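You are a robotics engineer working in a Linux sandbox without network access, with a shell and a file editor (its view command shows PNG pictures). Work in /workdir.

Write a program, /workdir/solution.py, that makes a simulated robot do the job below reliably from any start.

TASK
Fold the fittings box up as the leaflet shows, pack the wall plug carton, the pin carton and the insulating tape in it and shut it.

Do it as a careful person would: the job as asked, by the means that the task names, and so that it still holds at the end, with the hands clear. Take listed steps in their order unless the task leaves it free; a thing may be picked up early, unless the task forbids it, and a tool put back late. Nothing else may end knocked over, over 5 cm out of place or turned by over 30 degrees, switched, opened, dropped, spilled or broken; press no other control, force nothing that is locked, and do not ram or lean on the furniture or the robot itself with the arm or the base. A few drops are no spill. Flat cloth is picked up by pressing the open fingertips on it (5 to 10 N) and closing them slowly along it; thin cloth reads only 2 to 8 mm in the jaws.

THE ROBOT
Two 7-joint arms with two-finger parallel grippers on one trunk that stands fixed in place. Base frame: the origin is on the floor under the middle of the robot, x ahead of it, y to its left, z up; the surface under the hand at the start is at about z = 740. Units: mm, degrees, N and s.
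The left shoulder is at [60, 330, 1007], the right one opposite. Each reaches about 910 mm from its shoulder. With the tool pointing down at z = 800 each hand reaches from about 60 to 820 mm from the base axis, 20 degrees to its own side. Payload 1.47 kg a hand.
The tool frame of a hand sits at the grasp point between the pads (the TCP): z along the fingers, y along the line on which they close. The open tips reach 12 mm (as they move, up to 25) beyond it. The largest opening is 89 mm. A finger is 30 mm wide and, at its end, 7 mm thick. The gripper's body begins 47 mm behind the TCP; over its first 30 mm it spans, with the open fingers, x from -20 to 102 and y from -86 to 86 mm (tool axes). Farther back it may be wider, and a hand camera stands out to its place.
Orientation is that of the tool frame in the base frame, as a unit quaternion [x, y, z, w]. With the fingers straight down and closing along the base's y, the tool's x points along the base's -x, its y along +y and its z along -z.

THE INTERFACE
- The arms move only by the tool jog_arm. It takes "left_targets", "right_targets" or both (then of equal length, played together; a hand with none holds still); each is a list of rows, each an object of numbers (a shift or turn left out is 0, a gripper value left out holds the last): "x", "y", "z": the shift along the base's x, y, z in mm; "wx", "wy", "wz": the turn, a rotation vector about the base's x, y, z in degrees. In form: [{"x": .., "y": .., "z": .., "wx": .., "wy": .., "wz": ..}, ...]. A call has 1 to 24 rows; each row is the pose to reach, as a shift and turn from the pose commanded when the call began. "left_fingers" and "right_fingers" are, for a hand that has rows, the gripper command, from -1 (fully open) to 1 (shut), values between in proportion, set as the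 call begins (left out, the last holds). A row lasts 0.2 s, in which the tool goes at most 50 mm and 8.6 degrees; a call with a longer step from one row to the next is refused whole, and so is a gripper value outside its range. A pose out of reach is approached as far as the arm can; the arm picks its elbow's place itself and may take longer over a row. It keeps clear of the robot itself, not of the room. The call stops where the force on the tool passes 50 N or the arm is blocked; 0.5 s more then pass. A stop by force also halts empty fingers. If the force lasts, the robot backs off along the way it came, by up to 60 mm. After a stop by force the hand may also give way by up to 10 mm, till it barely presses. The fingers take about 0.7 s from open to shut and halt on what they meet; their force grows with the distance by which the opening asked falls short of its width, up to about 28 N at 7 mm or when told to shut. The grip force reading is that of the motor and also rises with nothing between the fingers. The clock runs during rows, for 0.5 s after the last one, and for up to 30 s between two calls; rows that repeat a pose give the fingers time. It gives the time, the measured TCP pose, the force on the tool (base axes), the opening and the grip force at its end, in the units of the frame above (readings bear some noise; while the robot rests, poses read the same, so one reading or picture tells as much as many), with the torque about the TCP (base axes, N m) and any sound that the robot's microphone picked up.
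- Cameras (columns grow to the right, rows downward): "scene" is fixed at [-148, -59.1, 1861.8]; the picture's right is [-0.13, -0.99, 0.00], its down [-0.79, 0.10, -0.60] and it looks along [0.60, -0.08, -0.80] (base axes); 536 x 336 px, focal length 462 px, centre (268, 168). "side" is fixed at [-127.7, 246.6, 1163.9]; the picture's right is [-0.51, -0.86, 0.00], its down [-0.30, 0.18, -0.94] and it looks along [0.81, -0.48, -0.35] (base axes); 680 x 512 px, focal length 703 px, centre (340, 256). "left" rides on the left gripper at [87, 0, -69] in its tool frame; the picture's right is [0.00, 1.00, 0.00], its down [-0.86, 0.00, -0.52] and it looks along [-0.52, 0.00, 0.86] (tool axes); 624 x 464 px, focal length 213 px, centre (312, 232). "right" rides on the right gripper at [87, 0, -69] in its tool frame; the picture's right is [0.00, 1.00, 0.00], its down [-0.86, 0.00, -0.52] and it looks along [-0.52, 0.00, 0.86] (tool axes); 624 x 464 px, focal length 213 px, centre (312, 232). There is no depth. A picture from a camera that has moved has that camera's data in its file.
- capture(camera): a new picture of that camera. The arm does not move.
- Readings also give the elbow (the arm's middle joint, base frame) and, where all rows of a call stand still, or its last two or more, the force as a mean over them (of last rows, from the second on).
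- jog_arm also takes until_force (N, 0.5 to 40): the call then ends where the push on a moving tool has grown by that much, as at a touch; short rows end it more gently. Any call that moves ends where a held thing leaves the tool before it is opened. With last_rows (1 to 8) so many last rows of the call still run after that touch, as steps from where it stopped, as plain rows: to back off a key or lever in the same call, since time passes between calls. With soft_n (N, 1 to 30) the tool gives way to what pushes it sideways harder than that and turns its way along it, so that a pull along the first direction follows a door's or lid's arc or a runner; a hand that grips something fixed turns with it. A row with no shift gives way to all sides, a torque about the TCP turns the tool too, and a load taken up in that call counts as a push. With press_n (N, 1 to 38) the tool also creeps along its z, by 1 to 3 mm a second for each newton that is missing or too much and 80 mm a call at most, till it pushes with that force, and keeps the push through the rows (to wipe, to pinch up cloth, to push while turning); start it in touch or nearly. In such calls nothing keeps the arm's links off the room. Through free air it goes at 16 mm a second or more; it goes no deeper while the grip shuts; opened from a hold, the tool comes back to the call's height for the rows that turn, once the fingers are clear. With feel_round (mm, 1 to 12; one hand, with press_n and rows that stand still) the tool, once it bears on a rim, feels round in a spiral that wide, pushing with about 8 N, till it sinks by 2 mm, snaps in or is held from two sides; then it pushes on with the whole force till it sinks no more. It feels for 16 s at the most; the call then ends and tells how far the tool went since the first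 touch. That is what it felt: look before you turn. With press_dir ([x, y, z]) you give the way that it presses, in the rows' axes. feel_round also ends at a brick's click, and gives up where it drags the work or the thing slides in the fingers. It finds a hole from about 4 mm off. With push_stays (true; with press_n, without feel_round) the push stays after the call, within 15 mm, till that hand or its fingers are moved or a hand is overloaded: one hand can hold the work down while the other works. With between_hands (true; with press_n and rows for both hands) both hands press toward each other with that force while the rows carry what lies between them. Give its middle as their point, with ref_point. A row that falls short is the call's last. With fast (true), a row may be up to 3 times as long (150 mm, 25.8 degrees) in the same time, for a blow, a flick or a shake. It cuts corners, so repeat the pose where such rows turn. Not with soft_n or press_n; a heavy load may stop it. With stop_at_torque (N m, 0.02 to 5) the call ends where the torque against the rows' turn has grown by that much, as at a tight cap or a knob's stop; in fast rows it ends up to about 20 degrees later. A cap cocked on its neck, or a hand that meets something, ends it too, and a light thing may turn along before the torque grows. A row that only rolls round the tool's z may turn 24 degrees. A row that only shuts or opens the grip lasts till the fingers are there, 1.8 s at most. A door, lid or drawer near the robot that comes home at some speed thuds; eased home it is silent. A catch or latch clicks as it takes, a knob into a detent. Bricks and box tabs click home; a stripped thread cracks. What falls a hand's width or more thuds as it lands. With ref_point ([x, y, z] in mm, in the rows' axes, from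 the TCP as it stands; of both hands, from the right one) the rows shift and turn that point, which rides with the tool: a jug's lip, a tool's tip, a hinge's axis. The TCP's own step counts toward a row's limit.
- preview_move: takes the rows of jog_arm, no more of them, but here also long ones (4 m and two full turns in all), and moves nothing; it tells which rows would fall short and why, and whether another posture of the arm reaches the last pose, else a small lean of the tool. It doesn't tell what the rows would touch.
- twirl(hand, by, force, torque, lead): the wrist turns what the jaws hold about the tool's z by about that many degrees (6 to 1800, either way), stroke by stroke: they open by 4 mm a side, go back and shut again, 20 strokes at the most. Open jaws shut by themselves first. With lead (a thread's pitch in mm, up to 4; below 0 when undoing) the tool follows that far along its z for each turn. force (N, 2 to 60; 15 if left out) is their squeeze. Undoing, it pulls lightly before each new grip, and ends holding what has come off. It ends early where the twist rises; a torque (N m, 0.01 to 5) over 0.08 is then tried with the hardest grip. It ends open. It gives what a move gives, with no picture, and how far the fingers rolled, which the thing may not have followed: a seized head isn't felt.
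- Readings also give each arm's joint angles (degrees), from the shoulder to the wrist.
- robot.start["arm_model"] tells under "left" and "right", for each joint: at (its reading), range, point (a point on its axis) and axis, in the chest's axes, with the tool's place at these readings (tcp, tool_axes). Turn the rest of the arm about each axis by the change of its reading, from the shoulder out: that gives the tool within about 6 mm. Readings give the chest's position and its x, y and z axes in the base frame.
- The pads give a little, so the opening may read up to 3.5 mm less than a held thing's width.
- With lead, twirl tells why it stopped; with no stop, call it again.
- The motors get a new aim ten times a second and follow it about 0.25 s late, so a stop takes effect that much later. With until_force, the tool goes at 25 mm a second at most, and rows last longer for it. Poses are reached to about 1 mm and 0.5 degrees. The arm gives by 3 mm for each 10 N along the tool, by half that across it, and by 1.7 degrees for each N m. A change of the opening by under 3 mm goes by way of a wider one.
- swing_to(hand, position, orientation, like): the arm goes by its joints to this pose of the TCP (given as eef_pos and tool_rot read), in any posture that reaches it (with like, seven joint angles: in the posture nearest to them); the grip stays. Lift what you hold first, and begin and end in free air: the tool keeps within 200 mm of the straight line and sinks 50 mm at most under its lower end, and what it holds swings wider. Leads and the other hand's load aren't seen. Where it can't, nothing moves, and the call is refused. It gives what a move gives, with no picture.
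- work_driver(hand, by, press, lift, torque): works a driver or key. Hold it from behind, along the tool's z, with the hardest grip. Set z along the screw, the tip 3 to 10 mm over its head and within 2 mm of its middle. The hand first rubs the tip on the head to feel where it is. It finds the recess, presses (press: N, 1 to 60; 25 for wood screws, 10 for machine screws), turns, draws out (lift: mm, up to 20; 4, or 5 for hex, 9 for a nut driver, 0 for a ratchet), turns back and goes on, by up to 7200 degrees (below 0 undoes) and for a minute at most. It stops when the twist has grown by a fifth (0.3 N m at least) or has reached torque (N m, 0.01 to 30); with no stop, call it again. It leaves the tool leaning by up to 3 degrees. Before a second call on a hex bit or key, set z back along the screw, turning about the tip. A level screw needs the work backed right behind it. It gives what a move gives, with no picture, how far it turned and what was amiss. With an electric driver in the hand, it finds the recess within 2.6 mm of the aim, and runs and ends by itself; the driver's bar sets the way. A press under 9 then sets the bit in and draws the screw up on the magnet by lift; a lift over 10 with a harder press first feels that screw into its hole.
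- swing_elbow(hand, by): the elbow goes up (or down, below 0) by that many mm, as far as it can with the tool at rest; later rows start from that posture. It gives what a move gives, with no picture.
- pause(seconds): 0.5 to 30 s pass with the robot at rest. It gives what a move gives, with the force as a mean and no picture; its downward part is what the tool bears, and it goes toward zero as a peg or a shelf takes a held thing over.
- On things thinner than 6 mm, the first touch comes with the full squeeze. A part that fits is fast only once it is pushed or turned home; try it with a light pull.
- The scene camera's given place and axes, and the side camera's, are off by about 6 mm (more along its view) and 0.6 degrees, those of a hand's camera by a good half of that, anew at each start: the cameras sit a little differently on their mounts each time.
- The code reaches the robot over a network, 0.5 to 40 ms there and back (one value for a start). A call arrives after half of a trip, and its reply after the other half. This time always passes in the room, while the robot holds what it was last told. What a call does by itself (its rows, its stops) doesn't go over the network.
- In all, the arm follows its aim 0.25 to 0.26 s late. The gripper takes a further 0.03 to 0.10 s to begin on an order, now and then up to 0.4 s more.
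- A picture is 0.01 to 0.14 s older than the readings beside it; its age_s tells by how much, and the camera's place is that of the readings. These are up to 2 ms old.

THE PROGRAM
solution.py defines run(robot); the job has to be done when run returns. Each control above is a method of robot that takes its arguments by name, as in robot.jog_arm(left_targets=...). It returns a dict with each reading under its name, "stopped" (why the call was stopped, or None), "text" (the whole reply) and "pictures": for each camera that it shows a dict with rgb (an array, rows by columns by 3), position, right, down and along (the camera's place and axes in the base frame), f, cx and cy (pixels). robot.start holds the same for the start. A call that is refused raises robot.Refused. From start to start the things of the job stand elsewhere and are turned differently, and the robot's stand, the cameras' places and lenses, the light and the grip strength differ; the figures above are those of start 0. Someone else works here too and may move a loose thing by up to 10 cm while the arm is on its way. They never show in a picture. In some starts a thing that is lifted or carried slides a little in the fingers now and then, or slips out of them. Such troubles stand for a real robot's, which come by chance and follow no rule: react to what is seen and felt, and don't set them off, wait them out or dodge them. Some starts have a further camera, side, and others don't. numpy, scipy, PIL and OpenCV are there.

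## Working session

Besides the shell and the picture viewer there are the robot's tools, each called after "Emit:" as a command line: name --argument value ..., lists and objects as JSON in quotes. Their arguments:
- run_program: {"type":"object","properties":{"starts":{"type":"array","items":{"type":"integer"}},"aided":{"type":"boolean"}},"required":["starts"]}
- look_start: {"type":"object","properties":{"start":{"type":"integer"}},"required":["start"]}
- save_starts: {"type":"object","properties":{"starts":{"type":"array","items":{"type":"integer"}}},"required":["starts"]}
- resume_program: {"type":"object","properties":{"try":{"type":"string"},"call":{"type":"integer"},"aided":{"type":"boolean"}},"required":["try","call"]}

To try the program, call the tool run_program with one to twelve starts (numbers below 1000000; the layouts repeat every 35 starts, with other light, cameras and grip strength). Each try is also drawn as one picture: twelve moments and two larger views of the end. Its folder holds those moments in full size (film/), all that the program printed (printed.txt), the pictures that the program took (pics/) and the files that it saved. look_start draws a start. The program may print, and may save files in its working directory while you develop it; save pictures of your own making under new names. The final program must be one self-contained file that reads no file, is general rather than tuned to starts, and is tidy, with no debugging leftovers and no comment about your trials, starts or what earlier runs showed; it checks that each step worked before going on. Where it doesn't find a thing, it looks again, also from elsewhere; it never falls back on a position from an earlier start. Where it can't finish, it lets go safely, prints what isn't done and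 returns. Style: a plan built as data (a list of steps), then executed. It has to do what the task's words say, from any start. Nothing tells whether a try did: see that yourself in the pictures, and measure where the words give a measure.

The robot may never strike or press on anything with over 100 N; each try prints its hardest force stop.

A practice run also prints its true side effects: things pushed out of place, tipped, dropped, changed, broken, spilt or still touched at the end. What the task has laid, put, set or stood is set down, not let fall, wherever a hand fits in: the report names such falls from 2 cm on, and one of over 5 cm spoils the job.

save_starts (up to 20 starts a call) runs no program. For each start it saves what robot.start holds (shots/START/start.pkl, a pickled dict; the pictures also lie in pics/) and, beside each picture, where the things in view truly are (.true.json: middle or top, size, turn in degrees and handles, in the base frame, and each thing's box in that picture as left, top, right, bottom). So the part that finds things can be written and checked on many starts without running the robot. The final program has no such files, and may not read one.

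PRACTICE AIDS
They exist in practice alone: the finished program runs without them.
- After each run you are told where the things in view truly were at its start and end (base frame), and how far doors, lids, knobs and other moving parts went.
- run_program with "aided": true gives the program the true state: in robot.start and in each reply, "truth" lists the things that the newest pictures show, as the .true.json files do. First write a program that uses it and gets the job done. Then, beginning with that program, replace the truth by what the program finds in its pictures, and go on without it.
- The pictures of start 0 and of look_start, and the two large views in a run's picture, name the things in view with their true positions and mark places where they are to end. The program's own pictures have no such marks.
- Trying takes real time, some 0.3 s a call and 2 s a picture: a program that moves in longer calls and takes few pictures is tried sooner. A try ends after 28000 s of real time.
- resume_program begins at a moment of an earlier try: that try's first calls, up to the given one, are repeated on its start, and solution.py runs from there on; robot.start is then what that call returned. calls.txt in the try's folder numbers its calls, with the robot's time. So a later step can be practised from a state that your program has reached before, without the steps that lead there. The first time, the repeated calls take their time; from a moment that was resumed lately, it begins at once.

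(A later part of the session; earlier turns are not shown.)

```bash
cd /workdir; cat w/p4.py
```

```text
# ---------------------------------------------------------------- hand ways, in the box's axes, for its left side

FRONT_CREASE, BACK_CREASE = vec(0, -48.6, 1), vec(0, 48.3, 1)
LID_CREASE, TUCK_CREASE = vec(0, 52, 53), vec(0, 56, 147.3)
FLOOR_GRIP = tip((40, -33, 1), aim(Y, X))
FRONT_GRIP = tip((45, -75, 1), aim(rot(Z, 15) @ Y, X))
EARS_GRIP = tip((-77.5, 9, 16), lean(-90, 38, -90))
WALL_GRIP = tip((-78.5, 0, 22), lean(0, 0, -90))
LID_GRIP = tip((-25, 56, 125), lean(0, 0, 180))
PACKING_TILT = 10   # a packing hand leans away from the open lid by this much
REFETCH = 80        # the penalty for having to move a thing once more
UPRIGHT = [(-PACKING_TILT, 0)]
IN_TRAY = lean(-90, PACKING_TILT, -90)
GATE = np.array([(215, 45, 36), (150, -5, 45)])     # things are carried round the open lid's side through these points
OVERHANG = 17       # how far the floor's middle is from the table's edge when the blank is gripped
PITCH = 12          # a hand that takes flat card slopes by this much, which keeps its wrist above the robot's base


def poke(u, v, z, tilt, yaw=0, width=0, finger=0):
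    """The fingertips at a point, coming from the left with the camera to the front."""
    return tip((u, v, z), rot(Z, yaw) @ lean(180, tilt, -90), width, finger)


def raised(pose, height):
    return Pose((*pose.p[:2], max(height, pose.p[2])), pose.R)


def under_card(grip):
    """A sloping hand whose open fingers lie above and below flat card, without lifting it."""
    return about(grip(0, 0, TIP), X, -PITCH) * grip + -5 * Z


def front_way(start, end):
    """Raises the front wall while the box goes from one place to another (base axes)."""
    return [mix(start, end, t) * about(FRONT_CREASE, X, -PITCH - (90 - PITCH) * t) * FRONT_GRIP for t in np.linspace(0, 1, 9)]


def floor_way(blank):
    """Comes up to the overhanging blank, reaches in over its front wall and lifts its floor (base axes)."""
    reach = under_card(FLOOR_GRIP)
    return [blank * pose for pose in (reach + vec(0, -80, 100), reach + vec(0, -80, 7), reach, about(BACK_CREASE, X, -PITCH) * FLOOR_GRIP)]


def edge_ways(edge):
    """Folds the back wall against the table's edge (base axes): the way there, the last push, the way back."""
    def held(pitch, d, z):
        return edge * Pose((0, d, z), rot(X, -pitch)) * Pose(-BACK_CREASE) * FLOOR_GRIP

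    def sunk(pitch, angle, off=0):
        c, s = cos_sin(angle)
        return held(pitch, -43 * c - s - off, c - 43 * s)

    there = [held(PITCH, 55, 2), held(22, 30, 1), held(45, -10, 1), held(60, -40, 1)] + [sunk(60, a) for a in (20, 40, 60, 76)]
    back = [sunk(45, 82, 7), sunk(32, 82, 12), held(28, -25, 13)] + [held(PITCH, OVERHANG + 48, z) for z in (13, 1)]
    return there, [sunk(60, a) for a in (82, 86, 90, 94, 98)], back


def ear_ways(back):
    """Pushes an ear round, far past square: the way there and the way out."""
    sign = -1 if back else 1

    def behind(angle, off=0):
        c, s = cos_sin(angle)
        if back:
            radius, tilt, yaw, crease = 32, 57, np.interp(angle, (0, 70, 140), (0, 15, 18)), vec(-78.4, 52.5, 20)
        else:
            radius, tilt, yaw, crease = np.interp(angle, (20, 60, 120, 145), (30, 21, 21, 30)), 45, 0, vec(-78.4, -48.5, 13)
        touch = crease + radius * vec(-c, sign * s, 0) + (1 + off) * vec(-s, -sign * c, 0)
        return poke(*touch + rot(Z, yaw) @ vec(-4, sign * np.clip(angle - 90, -15, 15), 0), tilt, yaw)

    there = [behind(0, 10) + vec(-45, 0, 15), behind(0, 10)] + [behind(a) for a in (20, 40, 60, 75, 90, 105, 120, 135, 150, 172 if back else 165)]
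    return there, [behind(a, 3) for a in (145, 120, 105, 90)] + [behind(90) + vec(-70, 0, 15)]


def ears_pitched(angle):
    """Pitching the pinched ears toward each other draws the back wall upright."""
    return about(vec(-78, -7, 26), X, -angle) * EARS_GRIP + vec(0, 0, -4)


def under_flap(u, z, tilt, width=0):
    return poke(u, 0, z, tilt, 0, width, -1)


def outside_wall(u, z, tilt, width):
    return poke(u, 0, z, tilt, 0, width, 1)


def behind_wing(angle, off=0):
    c, s = cos_sin(angle)
    touch = vec(-72.5, 55, 108) + np.interp(angle, (120, 160), (28, 33)) * vec(-c, -s, 0) + (1 + off) * vec(-s, c, 0)
    R = rot(Z, np.interp(angle, (0, 60, 150), (-15, 0, 15))) @ lean(180, 60, 0)
    return tip(touch + vec(-5 * s, -7 * np.clip((angle - 90) / 20, -1, 1), 0), R)


def tuck_bent(angle):
    return about(TUCK_CREASE, X, angle) * tip((-12, 56, 165), lean(0, 40, 0))


def over_lid(radius, angle, pitch, finger):
    """One of two parted fingertips on an arc about the lid's crease."""
    c, s = cos_sin(angle)
    return tip(LID_CREASE + radius * vec(0, -s, c), lean(-90, pitch, 0), 36, finger)


def lid_way(ajar):
    """Straddles the edge of a lid that leans forward by so much, which curls the tuck in, and draws it down."""
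    arc = [over_lid(87, angle, np.interp(angle, (25, 80), (0, 25)), 1) for angle in np.linspace(ajar + 12, 86, 11)]
    return [arc[0] + rot(X, ajar) @ (50 * Z)] + arc


SIDE_VIEW = poke(-190, 20, 110, 50)
NUDGE = [poke(*point, 58, -20) for point in ((-150, 90, 30), (-74, 90, 24), (-66, 70, 26), (-66, 63, 26), (-66, 63, 26), (-66, 66, 26),
                                             (-66, 70, 26), (-66, 74, 26), (-74, 90, 24), (-160, 90, 30))]
EARS_WAY = [SIDE_VIEW] + [pose for back in (True, False) for way in ear_ways(back) for pose in way]
PINCH_WAY = [EARS_GRIP + 80 * Z, EARS_GRIP, ears_pitched(38)]
ROLL_WAY = [under_flap(-215, 110, 52), under_flap(-215, 12, 52), under_flap(-128, 66, 45), outside_wall(-84, 33, 45, 40), outside_wall(-83, 14, 0, 40)]
WING_IN = [behind_wing(0, 18) + vec(-70, 0, 30), behind_wing(0, 18)] + [behind_wing(a) for a in (10, 30, 50, 70, 90, 110, 130, 150, 164)]
WING_OUT = [behind_wing(a, 4) for a in (150, 125, 100, 85)] + [behind_wing(85) + vec(-70, -10, 40), behind_wing(85) + vec(-110, -10, 130)]
BACKSTOP = [poke(0, 66, 36, 64, -24) + shift for shift in (vec(-190, 10, 90), vec(-130, 30, 20), vec(0, 12, 0), 0)]
TUCK_WAY = [tuck_bent(a) for a in (0, 15, 30, 50, 70, 88, 105)]
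PUSH_LID = [over_lid(*row, -1) for row in ((57, 73, 18), (59, 78, 10), (61, 83, 2), (62, 87, -4), (62, 91, -8))]


def for_side(way, side):
    return [sided(pose, side) for pose in way]


HANDY = ((535, 472, 480), (10, -95, 215), (-91, -74, -55))     # x, y and yaw that suit both arms at a table turned -90, -45 and 0
FOLDING = [(hand, for_side(way, hand)) for way in (ROLL_WAY, EARS_WAY[::3]) for hand in HANDS] + [
    ('left', PINCH_WAY), ('left', NUDGE[:4]), ('right', front_way(Pose(), Pose())[-1:])]
CLOSING = [('left', BACKSTOP), ('right', [sided(LID_GRIP, 'right')] + TUCK_WAY[::3]), ('left', [LID_GRIP + 90 * Z, LID_GRIP])] + [
    (hand, for_side(WING_IN[::3], hand)) for hand in HANDS] + [('right', lid_way(0)[::5] + PUSH_LID[-1:])] + [
    (hand, [Pose((0, 0, z), IN_TRAY) for z in (150, 30)]) for hand in HANDS]


def hand_balls(way, width=0):
    """Balls (middle and radius) round a hand in each pose of a way."""
    balls = np.vstack([Arm.fingers(width), Arm.HAND[:-1]])
    return np.vstack([np.c_[pose(balls[:, :3]), balls[:, 3]] for pose in way])


def tray_solids(pose, height=193):
    return {'tray': (pose, vec(-80, -50, 0), vec(80, 50, 54)), 'lid': (pose, vec(-110, 48, 0), vec(110, 66, height))}


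def card_balls(way, folds):
    """Points all over the card, all along its way."""
    points = np.vstack([part for rim, _ in Box(Pose(), folds).rims() for part in (rim[::2], (rim[::4] + rim.mean(0)) / 2)])
    return np.vstack([np.c_[pose(points), np.zeros(len(points))] for pose in along(way, 25, 5)])


def lowest(balls, table):
    return balls[balls[:, 2] - balls[:, 3] < table + 32]


LOW_WAYS = [for_side(way, hand) for way in (ROLL_WAY[:3], EARS_WAY) for hand in HANDS] + [NUDGE, PINCH_WAY]
HANDS_SWEEP = lowest(np.vstack([hand_balls(along(way)) for way in LOW_WAYS]), 0)


@dataclass
class Carry:
    """A way to move a thing: the hand, its pose on the thing, and the width that it grips."""
    name: str
    hand: str
    grasp: Pose
    width: float

    def way(self, route):
        return [place * self.grasp for place in route]

    def lengthways(self, place):
        """The level direction in which the fingers do not centre the thing."""
        return unit((place * self.grasp).R[:, 0] * (1, 1, 0))

    def approach(self, place):
        """Two poses over a thing: one in free air, and one from which the camera sees it well."""
        hover = place * self.grasp * Pose((0, 0, -60)) + 50 * Z
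        return [hover + 110 * Z, hover]

    def whole_way(self, route):
        return self.approach(route[0]) + self.way(route)

    def slot(self, tray):
        return Pose(tray(THINGS[self.name].slot), tray.R @ IN_TRAY @ self.grasp.R.T)

    def route_to(self, tray, start, side, turn, spot):
        """The thing's poses on its way round one side of the open lid. At a spot it is turned by about so much."""
        turn += wrapped(self.slot(tray).yaw - start.yaw - turn)
        route = [start + 32 * Z] + [Pose(tray(*spot, 32), rot(Z, turn * t) @ start.R) for t in (0, 0.33, 0.66, 1)]
        (wide, level, z), gate = GATE
        onward = [(side * max(side * spot[0], wide), spot[1], z), (side * wide, min(spot[1], level), z), gate * (side, 1, 1)]
        return route + [Pose(tray(point), route[-1].R) for point in onward]

    def route_into(self, tray, side):
        slot, (u, v, _) = self.slot(tray), THINGS[self.name].slot
        return [Pose(tray(*point, 70), slot.R) for point in (GATE[1, :2] * (side, 1), (u, -6), (u, v))] + [slot]


# ---------------------------------------------------------------- the job

class Job:
    """What is known of the box, the table and the things, and the steps that work on them."""

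    def __init__(self, robot):
        self.rig = Rig(robot)
        self.eyes = Eyes(self.rig)
        self.rig.solids['trunk'] = (Pose(), vec(-150, -430, 0), vec(155, 430, 740))
        self.box = self.table = self.edge = self.folding = self.closing = None
        self.things = {}        # name: pose of each thing that lies on the table
        self.views = []         # the latest pictures of the box

    # ---- looking

    def on_box(self, way, side='left'):
        return self.box.pose * sided(way, side) if isinstance(way, Pose) else [self.on_box(pose, side) for pose in way]

    def nearer(self, point):
        return min(HANDS, key=lambda hand: np.linalg.norm(point - self.rig.arm[hand].shoulder))

    def lookout(self, hand, point, bearing=0, distance=280, tilt=0):
        """A pose from which a hand's camera sees a point; far points are seen with a lean."""
        out = (point - self.rig.arm[hand].shoulder)[:2]
        R = lean(bearing_of(-out), max(tilt, np.interp(np.linalg.norm(out), (450, 900), (0, 45))), bearing_of(out) + bearing)
        return Pose(point - distance * R[:, 2], R)

    def look_from(self, hand, pose):
        self.rig.enter(hand, [pose])
        self.rig.grip(hand, 0)
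        return self.eyes.view(hand)

    def rest(self, *hands):
        for hand in hands:
            home = Pose((390, -410 * SIDE[hand], TOP + 290), lean(0, 0, 0))
            if gap(self.rig.aimed[hand], home)[0] > 20:
                self.rig.enter(hand, [home])

    def views_from(self, hands, rise):
        """What some hands see; those that hold no card go so much higher for it."""
        places = {hand: self.rig.aimed[hand] for hand in hands if rise and not 1 < self.rig.width(hand) < 9}
        if places:
            self.rig.both({hand: pose + rise * Z for hand, pose in places.items()})
        self.rig.wait(0.5)
        views = [self.eyes.view(hand) for hand in hands]
        if places:
            self.rig.both(places)
        return views

    def see(self, hands=HANDS, **spread):
        """Finds the box anew. Creases that are named may be that far from what is expected; returns all angles."""
        spread = {name.replace('_', ' '): value for name, value in spread.items()}
        spread.setdefault('others', 4)
        for rise in (0, 40, 90):
            self.views = self.views_from(hands, rise)
            fits = [self.eyes.fit(self.views, self.box, spread)]
            if fits[0][1] < 0.6:
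                fits.append(self.eyes.fit(self.views, self.eyes.search(self.views, self.box, 120, (-25, 0, 25)), spread))
            box, found = max(fits, key=lambda fit: fit[1])
            if found > 0.3:
                self.settle(box.pose)
                return box.folds
        raise Failed('the box is not to be seen')

    def settle(self, pose):
        """Notes where the box stands, for the arms to keep clear of it."""
        self.box.pose = pose
        if self.box.folds['back']:
            self.rig.card = tray_solids(pose, 54 if self.box.folds['lid'] > 45 else 193)

    def on_table(self, point, margin=0):
        t, d = self.table.inv()(point)[:2]
        return t > margin and margin < d < self.rig.solids['wall'][1][1] - margin and t < 780

    def overboard(self, points):
        """A penalty for carrying a thing through points from which it could fall off the table."""
        return np.maximum(0, 35 - self.table.inv()(points)[:, :2].min(1)).sum() / 2

    def in_box(self, point):
        return box_distance(self.box.pose.inv()(point)[:2], vec(-70, -42), vec(70, 42)) == 0

    def look_for(self, name):
        """Looks for a thing where it was last seen, then over the box and all along the table."""
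        spots = [self.things[name].p] if name in self.things else []
        for spot in spots + [self.box.pose.p] + [self.table(t, d, 0) for t, d in ((100, 280), (550, 230), (100, 80), (330, 250), (750, 200))]:
            hand = self.nearer(spot)
            self.rest(OTHER[hand])
            pose = self.eyes.thing([self.look_from(hand, self.lookout(hand, spot, distance=300))], THINGS[name], TOP, self.on_table)
            if pose:
                self.things[name] = pose
                break
        self.rest(hand)
        return pose

    def find(self, name):
        if not self.look_for(name):
            raise Failed(f'the {name} is not to be found')

    def note_room(self, views):
        self.table = self.eyes.table(views, self.box.pose)
        left, front = self.eyes.stand(views, self.table, self.box.pose) - 10
        self.rig.solids.update(table=(self.table, vec(0, 0, -TOP), vec(1500, 800, -20)),
                               leaflet=(self.table * Pose((left, front, 0), rot(X, -27)), vec(0, 0, 0), vec(1100, 100, 300)),
                               others=(self.table, vec(695, 220, 0), vec(1500, 600, 110)),
                               wall=(self.table, vec(-1500, front + 195, -TOP), vec(2500, front + 300, 2000)))

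    def survey(self):
        """Finds the blank, the table and the things, and from several views how the cameras sit."""
        views = [self.eyes.view(hand, self.rig.robot.start['pictures'][hand]) for hand in HANDS]
        self.box = self.eyes.blank(views)
        if self.box:
            self.note_room(views)
        self.rest('left')
< truncated lines 314-614 >
...dge, so that it stays up."""
        rig, place = self.rig, self.edge * flat(0, OVERHANG, 0)
        there, push, back = edge_ways(self.edge)
        for again in (True, False):
            try:
                rig.go('right', there, step=25)
                for pose in push:
                    rig.go('right', pose, step=8)
                    if np.linalg.norm(rig.force('right')) > 10:
                        break
                rig.wait(5)
            finally:
                rig.move({'right': push[0]}, step=10)
                rig.go('right', back, step=15)
            rig.grip('right', 12)
            rig.go('right', place * under_card(FLOOR_GRIP) + 4 * Z, step=15)
            rig.go('right', [place * under_card(grip) for grip in (FLOOR_GRIP, FRONT_GRIP)], 26, step=15)
            self.box = self.eyes.fullest(self.eyes.view('left'), Box(place), [{'back': angle} for angle in range(4, 101, 8)])[1]
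            if self.see(['left'], back=10)['back'] > 64:
                return
            if again:
                self.pinch_floor()
        raise Failed('the back wall does not stay up')

    def raise_front_wall(self):
        """The right hand takes the front wall alone, turns it upright and keeps hold of it."""
        way = front_way(self.box.pose, self.folding)
        self.rig.go('right', way[0], step=15)
        self.pinch('right')
        self.rig.enter('left', self.ears_way(self.folding, 'left', 130))
        self.rig.go('right', way[1:])
        self.box.folds.update(front=88, back=71)
        self.settle(self.folding)
        if not self.holds_card('right'):
            raise Failed('the front wall slipped out')

    @staticmethod
    def ears_way(place, hand, height=0):
        way = [SIDE_VIEW + vec(-height / 2, 0, height)] + EARS_WAY[::3] + (NUDGE[:4] if hand == 'left' else [])
        return [place * pose for pose in for_side(way, hand)]

    def fold_ears(self, hand):
        """Folds both ears of a side in. On the left the back wall is then nudged forward."""
        rig, ears = self.rig, {f'{hand} back ear': ear_ways(True), f'{hand} front ear': ear_ways(False)}
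        if hand == 'right':
            rig.enter(hand, self.ears_way(self.box.pose, hand, 40))
        rig.go(hand, self.on_box(SIDE_VIEW, hand), 0)
        self.see(back=8)
        for _ in range(3):
            for name, (there, out) in ears.items():
                rig.go(hand, self.on_box(there, hand), step=20)
                rig.wait(4)
                rig.go(hand, self.on_box(out, hand), step=20)
                self.box.folds[name] = 94
            if hand == 'left':
                rig.go(hand, self.on_box(NUDGE), step=25)
                self.box.folds['back'] = 77
            rig.go(hand, self.on_box(SIDE_VIEW, hand))
            self.see(back=8)
            ears = {name: way for name, way in ears.items() if not self.eyes.folded(self.views[HANDS.index(hand):][:1], self.box, name)}
            if not ears:
                return
        raise Failed(f'the {hand} ears do not stay in')

    def hold_ears(self):
        """The left hand pinches the tips of both left ears, which holds the front and the back wall upright."""
        rig = self.rig
        rig.enter('left', self.on_box(PINCH_WAY), [self.on_box(way, 'right') for way in (EARS_WAY[::3], ROLL_WAY)])
        rig.go('left', self.on_box(EARS_GRIP + 50 * Z), 24)
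        rig.go('left', self.on_box(EARS_GRIP), step=20)
        self.pinch('left')
        rig.go('left', self.on_box([ears_pitched(angle) for angle in (0, 10, 20, 30, 38)]), turn=4)
        rig.let_go('right', 25)
        rig.go('right', rig.aimed['right'] + 110 * Z)
        rig.go('left', rig.aimed['left'] + 3 * Z)
        rig.go('right', rig.aimed['right'] + self.box.pose.R @ vec(80, -60, 40))
        self.box.folds.update({'back': 88, 'left back ear': 90, 'left front ear': 90})
        if not self.holds_card('left'):
            raise Failed('the ears slipped out')

    def roll_wall(self, hand):
        """Lifts a side flap, rolls it over the ears and presses the ridge till its tabs click home."""
        rig, holder = self.rig, OTHER[hand]

        def go(*way, width=None, **options):
            rig.go(hand, self.on_box(way, hand), width, **options)

        ahead = [self.closing * sided(WALL_GRIP, hand)] if hand == 'right' else []
        rig.enter(hand, self.on_box(ROLL_WAY, hand) + ahead)
        rig.grip(hand, 0)
        self.see()
        held, clicks = rig.aimed[holder], rig.clicks
        tilt = about(vec(-81 * SIDE[hand], 0, 0), Y, -9 * SIDE[hand])
        rig.both({holder: self.box.pose * tilt * self.box.pose.inv() * held, hand: self.on_box(under_flap(-215, 12, 52), hand)}, turn=4)
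        go(under_flap(-176, 12, 52), step=20)
        rig.both({holder: held, hand: self.on_box(under_flap(-168, 28, 52), hand)}, turn=4)
        go(under_flap(-150, 50, 50), under_flap(-128, 66, 45), step=15)
        go(under_flap(-122, 66, 45, 40), width=40)
        go(under_flap(-90, 66, 45, 40), step=15)
        go(outside_wall(-84.5, 33, 45, 40), step=15)
        go(outside_wall(-83, 28, 30, 40), outside_wall(-83, 22, 15, 40), outside_wall(-83, 14, 0, 40), step=10, turn=5)
        for across in (-78, -80, -76):
            go(outside_wall(-82.5, 12, 0, 20), width=20)
            rig.grip(hand, 20)
            go(outside_wall(-82, 12, 0, 7), width=0)
            rig.grip(hand, 0)
            rig.grip(hand, 20)
            go(outside_wall(-88, 70, 0, 20))
            go(outside_wall(across, 62, 0, 0), width=0)
            go(outside_wall(across, 46, 0, 0), step=5)
            go(outside_wall(across, 66, 0, 0))
            if rig.clicks > clicks:
                self.box.folds.update({f'{hand} {name}': 90 for name in ('outer', 'ridge', 'inner')})
                return
            go(outside_wall(-88, 66, 0, 40), width=40)
            go(outside_wall(-88, 14, 0, 40), step=15)
        raise Failed(f'the {hand} wall does not lock')

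    def grip_wall(self):
        self.rig.go('right', self.on_box(WALL_GRIP + 45 * Z, 'right'), 24)
        self.rig.go('right', self.on_box(WALL_GRIP, 'right'), step=20)
        self.pinch('right', 6.5)

    def hold_wall(self):
        """The right hand takes the box over by its finished wall."""
        self.grip_wall()
        self.rig.let_go('left', 24)
        self.rig.go('left', [self.rig.aimed['left'] + self.box.pose.R @ shift for shift in (vec(0, 0, 110), vec(-80, -30, 140))])
        self.box.folds.update(front=86, back=86)

    def leave(self, hand):
        """Takes a hand up and off to its own side of the box."""
        local = self.box.pose.inv() * self.rig.aimed[hand]
        height = max(local.p[2], 110)
        self.rig.go(hand, self.on_box([raised(local, height), Pose((230 * SIDE[hand], min(local.p[1], -10), max(height, 190)), local.R)]))

    def set_tray(self):
        """Slides the tray, held by its right wall, to where it is packed and shut, and lets go of it."""
        self.leave('left')
        self.rig.go('right', self.closing * self.box.pose.inv() * self.rig.aimed['right'], step=20)
        self.settle(self.closing)
        self.rig.let_go('right', 18)
        self.leave('right')
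        self.see()

    # ---- packing and shutting

    def put_in(self, carry, side):
        """Looks where the tray stands, sets a held thing down in it and checks that it lies there."""
        hand = carry.hand
        for _ in range(3):
            self.see([hand])
            place = self.rig.aimed[hand] * carry.grasp.inv()
            shift = np.clip(self.views[0].shift_of(THINGS[carry.name], place, carry.lengthways(place)), -15, 15)
            if abs(shift) > 5:
                carry.grasp += -shift * carry.lengthways(Pose())
            route = carry.route_into(self.box.pose, side)
            if not self.bring(carry, route[:-1]):
                return
            if self.set_down(carry, route[-1], 8):
                self.rig.go(hand, self.on_box(Pose((0, -15, 190), lean(0, 0, -90))), 60)
                self.see([hand])
                self.leave(hand)
                if not self.eyes.thing(self.views, THINGS[carry.name], route[-1].p[2], self.in_box):
                    self.look_for(carry.name)
                return
            if not self.bring(carry, route[1::-1]):
                return
        raise Failed(f'the {carry.name} does not go into the tray')

    def pack(self, name):
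        """Sets a thing down in the tray, after fetching it nearer if it cannot well be taken from above."""
        for _ in range(8):
            start, tray = self.things[name], self.box.pose
            if self.in_box(start.p):
                del self.things[name]
                return
            self.rest(*HANDS)
            cost, choice = self.packing(name, start, tray, 300)
            nearer = self.parking(name, vec(*start.p, 0)[None], lambda place: 0, cost - 20) if cost > REFETCH else None
            if nearer:
                self.park(*nearer)
            elif choice:
                carry, side = choice[:2]
                route = carry.route_to(tray, start, *choice[1:]) + carry.route_into(tray, side)
                if self.take(carry, route) and self.bring(carry, carry.route_to(tray, self.things[name], *choice[1:])):
                    self.put_in(carry, side)
            else:
                raise Failed(f'the {name} is out of reach')
        raise Failed(f'the {name} could not be packed')

    def fold_wing(self, hand):
        """One hand pinches the upright lid while the other pushes a wing round, far past square."""
        rig, holder, name = self.rig, OTHER[hand], f'{hand} wing'
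        rig.enter(holder, self.on_box([LID_GRIP + 110 * Z, LID_GRIP], holder) + (self.on_box(TUCK_WAY[::3]) if holder == 'right' else []))
        rig.grip(holder, 60)
        rig.enter(hand, self.on_box(WING_OUT[-1:] + WING_IN[::2], hand))
        rig.grip(hand, 0)
        self.see()
        rig.go(holder, self.on_box(LID_GRIP + 90 * Z, holder))
        rig.go(holder, self.on_box(LID_GRIP, holder), step=25)
        self.pinch(holder)
        for _ in range(3):
            rig.go(hand, self.on_box(WING_IN, hand), step=20)
            rig.wait(4)
            rig.go(hand, self.on_box(WING_OUT, hand), step=20)
            self.box.folds[name] = 96
            self.see()
            if self.eyes.folded(self.views, self.box, name):
                break
        else:
            raise Failed(f'the {name} does not stay in')
        if holder == 'left':
            rig.let_go(holder, 30)
            rig.go(holder, [rig.aimed[holder] + self.box.pose.R @ shift for shift in (vec(0, 0, 100), vec(-200, -30, 100))])
            rig.go(hand, rig.aimed[hand] + 40 * Z)

    def fold_tuck(self):
        """The left fingers go behind the box as a stop; the right ones bend the tuck over."""
        rig = self.rig
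        rig.enter('left', self.on_box(BACKSTOP))
        rig.go('left', self.on_box(BACKSTOP[:-1]), 0)
        rig.go('left', self.on_box(BACKSTOP[-1]), step=10)
        rig.let_go('right', 16)
        rig.go('right', self.on_box(TUCK_WAY[0]))
        self.pinch('right')
        rig.go('right', self.on_box(TUCK_WAY[1:]))
        rig.wait(4)
        rig.go('right', self.on_box([tuck_bent(85), tuck_bent(62)]))
        rig.let_go('right', 20)
        off = rig.aimed['right'] * Pose((0, 0, -55))
        rig.go('right', [off, off + self.box.pose.R @ vec(0, -25, 60)])
        self.box.folds['tuck'] = 61

    def shut_lid(self):
        """One fingertip draws the lid down with the tuck curled in; the other pushes it home."""
        rig, way = self.rig, lid_way(0)
        above = way[0] + 40 * Z
        rig.enter('right', self.on_box([above] + way[::5] + PUSH_LID[-1:]))
        rig.grip('right', 36)
        for _ in range(3):
            rig.go('right', self.on_box([raised(way[0], 190), way[0]]))
            rig.go('right', self.on_box(way[1:]), step=10)
            rig.go('right', self.on_box(PUSH_LID), step=10, turn=4)
            rig.wait(4)
            rig.go('right', rig.aimed['right'] + 80 * Z, step=15)
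            rig.go('right', self.on_box(above))
            self.box.folds.update(back=91, lid=90, tuck=85)
            self.see(['right'])
            ajar, box = self.eyes.fullest(self.views[0], self.box, [{'lid': angle, 'tuck': 62} for angle in range(0, 71, 5)])
            if ajar < 1.15 * self.views[0].support(self.box.pose, self.box.rims()):
                return
            self.box = box
            way = lid_way(self.see(['right'], lid=8, tuck=12)['lid'])
        raise Failed('the lid does not stay shut')

    def clear_hands(self):
        self.rig.go('left', self.on_box(BACKSTOP[-2::-1]), step=25)
        self.rest(*HANDS)

    def give_up(self):
        """Sets down what the hands hold, opens them a little and draws them back."""
        rig = self.rig
        for hand in HANDS:
            rig.aimed[hand] = rig.at(hand)
            holding = rig.last[hand + '_gripper_force'] > 5
            if holding and rig.width(hand) > 25:
                rig.move({hand: Pose((*rig.aimed[hand].p[:2], TOP + 25), rig.aimed[hand].R)}, step=8, until_force=3)
            if holding:
                rig.let_go(hand, min(rig.width(hand) + 16, WIDE))
            if rig.aimed[hand].p[2] < TOP + 230:
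                back = rig.aimed[hand] * Pose((0, 0, -90))
                rig.move({hand: [back, raised(back, TOP + 250)]}, step=20)


PLAN = [
    ('find the box and the things', Job.survey),
    ('choose where to work', Job.choose_places),
    ("clear the blank's way", Job.make_room, False),
    ('slide the blank to the edge', Job.slide_to_edge),
    ('make room for folding', Job.make_room, True),
    ('grip the blank', Job.grip_floor),
    ('fold the back wall up', Job.fold_back_wall),
    ('fold the front wall up', Job.raise_front_wall),
    ('fold the left ears in', Job.fold_ears, 'left'),
    ('hold the walls by the left ears', Job.hold_ears),
    ('fold the right ears in', Job.fold_ears, 'right'),
    ('roll the right wall', Job.roll_wall, 'right'),
    ('hold the right wall', Job.hold_wall),
    ('roll the left wall', Job.roll_wall, 'left'),
    ('set the tray down', Job.set_tray),
    ('pack the wall plug carton', Job.pack, 'wall plug carton'),
    ('pack the pin carton', Job.pack, 'pin carton'),
    ('pack the insulating tape', Job.pack, 'insulating tape'),
    ('fold the right wing in', Job.fold_wing, 'right'),
    ('fold the left wing in', Job.fold_wing, 'left'),
    ('fold the tuck', Job.fold_tuck),
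    ('shut the lid', Job.shut_lid),
    ('take the hands away', Job.clear_hands),
]


def run(robot):
    job = Job(robot)
    for done, (title, step, *arguments) in enumerate(PLAN):
        try:
            step(job, *arguments)
        except (Failed, robot.Refused) as trouble:
            print(f'Could not {title}: {trouble}.')
            print('Not done:', '; '.join(entry[0] for entry in PLAN[done:]))
            job.give_up()
            return
    print('The box is folded, packed and shut.')
```

```bash
cd /workdir; sed -n 312,470p w/p4.py
```

```text
            self.note_room(views)
        self.rest('left')
        for attempt in range(3):
            for hand in ('right', 'left'):
                spot = self.box.pose(0, 40, 0) if self.box else vec(550, -250 * SIDE[hand], TOP)
                views += [self.look_from(hand, self.lookout(hand, spot, *how)) for how in ((-65, 310), (65, 240))]
                self.rest(hand)
            self.box = self.eyes.blank(views[-2:]) or self.eyes.blank(views[-4:])
            if self.box:
                self.box, found = self.eyes.fit(views[-4:] if attempt else views, self.box, {'others': 0.3}, calibrate=True)
                if min(self.eyes.fit([view], self.box, {'others': 0.3}, fixed=True)[1] for view in views[-4:]) > 0.5:
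                    break
        else:
            raise Failed('the blank is not to be found')
        self.box = Box(self.box.pose)
        self.note_room(views)
        for name, thing in THINGS.items():
            pose = self.eyes.thing(views, thing, TOP, self.on_table)
            if pose:
                self.things[name] = pose
            else:
                self.find(name)
        self.rest(*HANDS)

    # ---- choosing places

    def easiest(self, places, ways):
        """Of the best few (penalty, place) options, the place at which the arms get through some (hand, way) pairs best."""
        return cheapest(best_few(places, 60), lambda place, _: (self.rig.ease(hand, [place * pose for pose in way]) for hand, way in ways))[1]

    def choose_places(self):
        """Where to fold the back wall, where the side walls, and where to pack and shut the box."""
        front = self.table.inv()(self.rig.solids['leaflet'][0].p)[1]

        def round_about(wanted):
            for x, y, yaw in itertools.product(range(-45, 46, 15), range(-90, 91, 15), range(-8, 9, 4)):
                place = shifted(wanted, x, y, yaw)
                t, d = self.table.inv()(place([(u, v, 0) for u in (-80, 80) for v in (-50, 55)]))[:, :2].T
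                if t.min() > 20 and d.min() > -15 and d.max() < front - 130:
                    yield (x ** 2 + (y / 2) ** 2 + (5 * yaw) ** 2) / 35 + max(0, -d.min()), place

        def hindrance(place):
            rooms = [room_between(HANDS_SWEEP[::3], THINGS[name].solid(place.inv() * spot)) for name, spot in self.things.items()]
            return 10 * np.sum(np.array(rooms) < 14) + max(0, self.table.inv()(place(-250, 145, 0))[1] - front + 90) / 4

        handy = flat(*(np.interp(self.table.yaw, (-90, -45, 0), values) for values in HANDY), TOP)
        self.folding = self.easiest([(cost + hindrance(place), place) for cost, place in round_about(handy)], FOLDING)
        gates = np.vstack([GATE, GATE * (-1, 1, 1)])
        self.closing = self.easiest([(cost + self.overboard(place(gates)), place) for cost, place in round_about(self.folding)], CLOSING)
        edges = [self.table * flat(t, 0, 0) for t in range(220, 461, 20)]
        self.edge = min(edges, key=lambda edge: gap(edge, self.box.pose)[0] / 8
                        + self.rig.ease('right', self.edge_way(edge * flat(0, OVERHANG, 0), edge)))

    def edge_way(self, blank, edge):
        """All that the right hand does from coming up to the blank until it holds the front wall upright."""
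        there, _, back = edge_ways(edge)
        return floor_way(blank) + there[1::2] + back[1:] + front_way(blank, self.folding)[::2]

    # ---- moving things

    def room_for(self, balls, name, tray=None):
        """The least gap between some balls and what stands on the table, one thing aside."""
        solids = [solid for key, solid in (self.rig.solids | (tray_solids(tray) if tray else self.rig.card)).items() if key != 'table']
        solids += [THINGS[key].solid(place) for key, place in self.things.items() if key != name]
        return min(room_between(balls, solid) for solid in solids)

    def grasps(self, name, place, leans, tray=None):
        """Some (penalty, carry) options for taking a thing with a hand that is tilted and turned as given."""
        thing = THINGS[name]
        bearings = range(0, 360, 45) if thing.round else (0, 180) if tray else (0, 90, 180, 270)
        for hand, bearing, (tilt, skew) in itertools.product(HANDS, bearings, leans):
            width = thing.size[1] if bearing % 180 == 0 else thing.size[0]
            grasp = flat(0, 0, bearing + skew) * tip((-tilt / 7, 0, 6 + 10 * abs(cos_sin(tilt)[1])), lean(180, tilt, 0), width)
            stretch = self.rig.arm[hand].stretch(place * grasp)
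            if stretch < 680:
                squeeze = max(0, 6 - self.room_for(hand_balls([place * grasp], min(width + 24, WIDE)), name, tray))
                cost = max(tilt, 0) / 4 + 1.5 * abs(skew) + (width - thing.size[1]) / 3 + max(0, stretch - 600) / 2 + 12 * squeeze
                yield cost, Carry(name, hand, grasp, width)

    def packing(self, name, start, tray, limit):
        """The penalty and the best choice for taking a thing from above and bringing it into the tray."""
        u, v = tray.inv()(start.p)[:2]
        options = []
        for (cost, carry), side in itertools.product(self.grasps(name, start, UPRIGHT, tray), (-1, 1)):
            first, last = carry.way([start, carry.slot(tray)])
            outward = [bearing_of(pose.p - self.rig.arm[carry.hand].shoulder) for pose in (first, last)]
            least = wrapped(last.yaw - first.yaw)
            for turn in (least - 360, least, least + 360):
                roll = wrapped(first.yaw - outward[0]) + turn + outward[0] - outward[1]
                if abs(turn) < 260 and abs(roll) < 215:
                    options += [(cost + abs(turn) / 15 + 10 * (side != SIDE[carry.hand]) + k, (carry, side, turn, spot))
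                                for k, spot in enumerate(((u, v), (255 * side, v), (255 * side, 60)))]

        def further(choice, _):
            carry, side = choice[:2]
            route = carry.route_to(tray, start, *choice[1:])
            steps = along(route, 40, 20)
            yield self.overboard([place.p for place in steps])
            yield 6 * max(0, 10 - self.room_for(hand_balls(carry.way(steps), carry.width), name, tray))
            yield self.rig.ease(carry.hand, carry.whole_way([start] + route + carry.route_into(tray, side)))

        return cheapest(options, further, limit)

    def free_spots(self, carry, busy):
        """Some (penalty, route) options for setting a thing down where it is clear of some balls, the nearest first."""
        name, thing, start, arm = carry.name, THINGS[carry.name], self.things[carry.name], self.rig.arm[carry.hand]
        spots = self.table(grid(np.arange(45, 646, 20), np.arange(45, 566, 20), [0]).reshape(-1, 3))
        spots = spots[cKDTree(busy[:, :2]).query(spots[:, :2])[0] > thing.size[1] / 2 + 12]
        for spot, turn in itertools.product(sorted(spots, key=lambda spot: np.linalg.norm(spot - start.p)), (0, -50, 50, -100, 100)):
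            swung = bearing_of(spot - arm.shoulder) - bearing_of(start.p - arm.shoulder)
            end = flat(*spot[:2], start.yaw + swung + turn, TOP)
            if not 330 < arm.stretch(end * carry.grasp) < 635:
                continue
            corners = np.c_[end(thing.corners), np.full(len(thing.corners), 5)]
            room = self.room_for(np.vstack([hand_balls(carry.way([end]), carry.width + 24), corners]), name)
            if room > 8 and room_between(busy, thing.solid(end)) > 13:
                route = [mix(start, end, t) + 35 * Z for t in (0.2, 0.4, 0.6, 0.8, 1)] + [end]
                if self.room_for(hand_balls(carry.way(route), carry.width), name) > 8:
                    brink = max(0, 70 - self.table.inv()(spot)[:2].min())
                    yield np.linalg.norm(spot - start.p) / 25 + abs(turn) / 15 + max(0, 30 - room) / 2 + brink / 3, route

    def parking(self, name, busy, dislike, limit):
        """The best carry and route that move a thing clear of some balls, to where it is easy to pack from."""
        start, options = self.things[name], []
        for tilt in (0, 25, 42, 55, 66):
            grasps = best_few(self.grasps(name, start, [(tilt, skew) for skew in (0, -15, 15, -30, 30)]), 6)
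            for cost, carry in best_few([(cost + self.rig.ease(carry.hand, carry.whole_way([start])) / 2, carry) for cost, carry in grasps], 2):
                for extra, route in itertools.islice(self.free_spots(carry, busy), 120 if cost < limit else 0):
                    awkward = min([REFETCH] + [grasp[0] for grasp in self.grasps(name, route[-1], UPRIGHT, self.closing)])
                    options.append((cost + extra + awkward + dislike(route[-1]), (carry, route, awkward)))

        def further(choice, margin):
            carry, route, awkward = choice
            yield self.rig.ease(carry.hand, carry.whole_way([start] + route[-2:]))
            yield self.packing(name, route[-1], self.closing, min(margin + awkward, REFETCH))[0] - awkward

        choice = cheapest(best_few(options, 60), further, limit)[1]
        return choice and choice[:2]

    def has(self, carry):
        """Whether a hand holds its thing. If not, it draws back and the thing is looked for."""
        rig, hand = self.rig, carry.hand
        if abs(rig.width(hand) - carry.width) < 6:
            return True
        self.things[carry.name] = flat(*rig.at(hand).p[:2], 0, TOP)
        rig.let_go(hand, min(rig.width(hand) + 8, WIDE))
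        rig.go(hand, raised(rig.aimed[hand], TOP + 240))
        self.find(carry.name)
        return False

    def take(self, carry, route):
        """Grips a thing by its middle after a last look at it, in a posture that suits its route. Says whether that worked."""
        rig, hand, thing, known = self.rig, carry.hand, THINGS[carry.name], self.things[carry.name]
        wide = min(carry.width + 24, WIDE)
        self.rest(OTHER[hand])
        rig.enter(hand, carry.whole_way([known] + route))
        for again in (True, False):
            above, hover = carry.approach(known)
            rig.go(hand, hover, wide)
```

```bash
cd /workdir; sed -n 470,618p w/p4.py
```

```text
            rig.go(hand, hover, wide)
            seen = self.eyes.thing(self.views_from([hand], 0), thing, TOP, self.on_table) or known
            turn = 0 if thing.round else wrapped(2 * (seen.yaw - known.yaw)) / 2
            self.things[carry.name] = seen = flat(*seen.p[:2], known.yaw + turn, TOP)
            if gap(seen, known)[0] > 25 or abs(turn) > 25:
                rig.go(hand, above)
                return False
            rig.go(hand, seen * carry.grasp + 35 * Z)
            if not rig.move({hand: seen * carry.grasp}, step=8, until_force=8):
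                rig.grip(hand, 0)
            if not self.has(carry):
                return False
            shift = self.eyes.view(hand).shift_of(thing, seen, carry.lengthways(seen))
            if abs(shift) < 8 or not again:
                return True
            known = seen + shift * carry.lengthways(seen)
            rig.let_go(hand, wide)
            rig.go(hand, rig.aimed[hand] + 35 * Z)

    def bring(self, carry, route):
        """Carries a thing through some poses of its own. Says whether it is still held."""
        way = carry.way(route)
        stopped = self.rig.move({carry.hand: [raised(self.rig.aimed[carry.hand], way[0].p[2])] + way}, step=30)
        if not self.has(carry):
            return False
        if stopped:
            raise Failed(stopped)
        return True

    def set_down(self, carry, place, play):
        """Lowers a thing till it touches, and lets go if that is at its place. Says whether it was."""
        rig, hand, goal = self.rig, carry.hand, place * carry.grasp
        above = rig.aimed[hand]
        rig.move({hand: goal + -8 * Z}, step=8, until_force=3)
        there = rig.at(hand).p[2] < goal.p[2] + 13
        if there:
            rig.let_go(hand, min(rig.width(hand) + play, WIDE))
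            self.things[carry.name] = place
        rig.go(hand, raised(above, goal.p[2] + 50), step=25)
        return there

    def park(self, carry, route):
        """Moves a thing along a route on the table; if its end is taken, it goes back and all things are looked for anew."""
        if not self.take(carry, route):
            return
        home = self.things[carry.name]
        for way in (route, route[-2::-1] + [home + 35 * Z, home]):
            if not self.bring(carry, way[:-1]):
                return
            if self.set_down(carry, way[-1], 20):
                break
        else:
            raise Failed(f'the {carry.name} cannot be set down')
        self.rig.go(carry.hand, carry.approach(way[-1])[0])
        if way is not route:
            for name in list(self.things):
                self.find(name)

    def make_room(self, for_folding):
        """Puts aside what lies on the blank or in its way to the edge; later, what is in the way of the folding."""
        goal = self.edge * flat(0, OVERHANG, 0)
        busy = card_balls([self.box.pose, goal], {})
        later = np.vstack([lowest(card_balls([goal, self.folding, self.closing], {'back': 70}), TOP),
                           np.c_[self.folding(HANDS_SWEEP[:, :3]), HANDS_SWEEP[:, 3]]])
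        if for_folding:
            busy = np.vstack([busy, later])
        for _ in range(9):
            names = [name for name, place in self.things.items() if room_between(busy, THINGS[name].solid(place)) < 10]
            if not names:
                return
            for name in sorted(names, key=lambda name: -self.table.inv()(self.things[name].p)[1]):
                choice = self.parking(name, busy, lambda place: 40 * (room_between(later, THINGS[name].solid(place)) < 12), 450)
                if choice:
                    self.park(*choice)
                    break
            else:
                raise Failed(f'there is no room to put the {name} aside')
        raise Failed('things stay in the way')

    # ---- folding the tray

    def overhangs(self):
        """Whether the blank lies so that a finger can go under its floor, clear of the table's edge."""
        off = self.edge.inv() * self.box.pose
        return abs(off.p[0]) < 35 and abs(off.yaw) < 10 and -27 < off([(25, -33, 0), (55, -33, 0)])[:, 1].max() < -8

    def slide_to_edge(self):
        """Presses on the blank and slides it till its front hangs over the table's edge."""
        rig, goal, gain = self.rig, self.edge * flat(0, OVERHANG, 0), 1.0
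        hand = self.nearer(self.box.pose.p)
        self.rest(OTHER[hand])
        grips = [tip((0, 60, 0), lean(0, 0, bearing), 66) for bearing in (-90, 0, 90, 180)]
        press = min(grips, key=lambda grip: rig.ease(hand, [self.on_box(grip) + 230 * Z, self.on_box(grip), goal * grip]))
        rig.enter(hand, [self.on_box(press) + 230 * Z, self.on_box(press), goal * press])
        rig.grip(hand, 66)
        self.see([hand], others=0.5)
        for _ in range(8):
            if self.overhangs():
                return
            start = self.box.pose
            end = mix(start, goal, gain)
            rig.go(hand, start * press + 14 * Z)
            rig.go(hand, [start * press + -3 * Z] * 2, step=7)
            rig.go(hand, end * press + -3 * Z, step=25)
            rig.go(hand, [end * press + 30 * Z, goal * press + 230 * Z])
            self.see([hand], others=0.5)
            gain = float(np.clip(0.95 * gap(start, end)[0] / (gap(start, self.box.pose)[0] + 0.1), 1, 1.6))
        raise Failed('the blank does not slide')

    def holds_card(self, hand, thickness=2):
        return 0.45 * thickness < self.rig.width(hand) < thickness + 3.5

    def pinch(self, hand, thickness=2):
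        for _ in range(2):
            self.rig.grip(hand, 0)
            if self.holds_card(hand, thickness):
                return
        raise Failed(f'the {hand} hand missed the card')

    def pinch_floor(self):
        way = floor_way(self.box.pose)
        self.rig.go('right', way[2], step=15)
        self.rig.go('right', way[2] + 4 * Z, 12)
        self.rig.go('right', way[3], step=15)
        self.pinch('right')

    def grip_floor(self):
        """The right hand pinches the floor and the front wall together, while the left one watches."""
        rig = self.rig
        for _ in range(3):
            self.rest('right')
            rig.enter('left', [self.lookout('left', self.box.pose(-80, 40, 0), distance=350, tilt=30)])
            rig.grip('left', 0)
            rig.enter('right', self.edge_way(self.box.pose, self.edge))
            rig.grip('right', 26)
            self.see(['left'], others=0.5)
            if self.overhangs():
                rig.go('right', floor_way(self.box.pose)[1])
                self.pinch_floor()
                return
            self.slide_to_edge()
        raise Failed('the blank does not stay at the edge')

    def fold_back_wall(self):
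        """Bends the back wall far past upright against the table's edge, so that it stays up."""
        rig, place = self.rig, self.edge * flat(0, OVERHANG, 0)
        there, push, back = edge_ways(self.edge)
        for again in (True, False):
            try:
```

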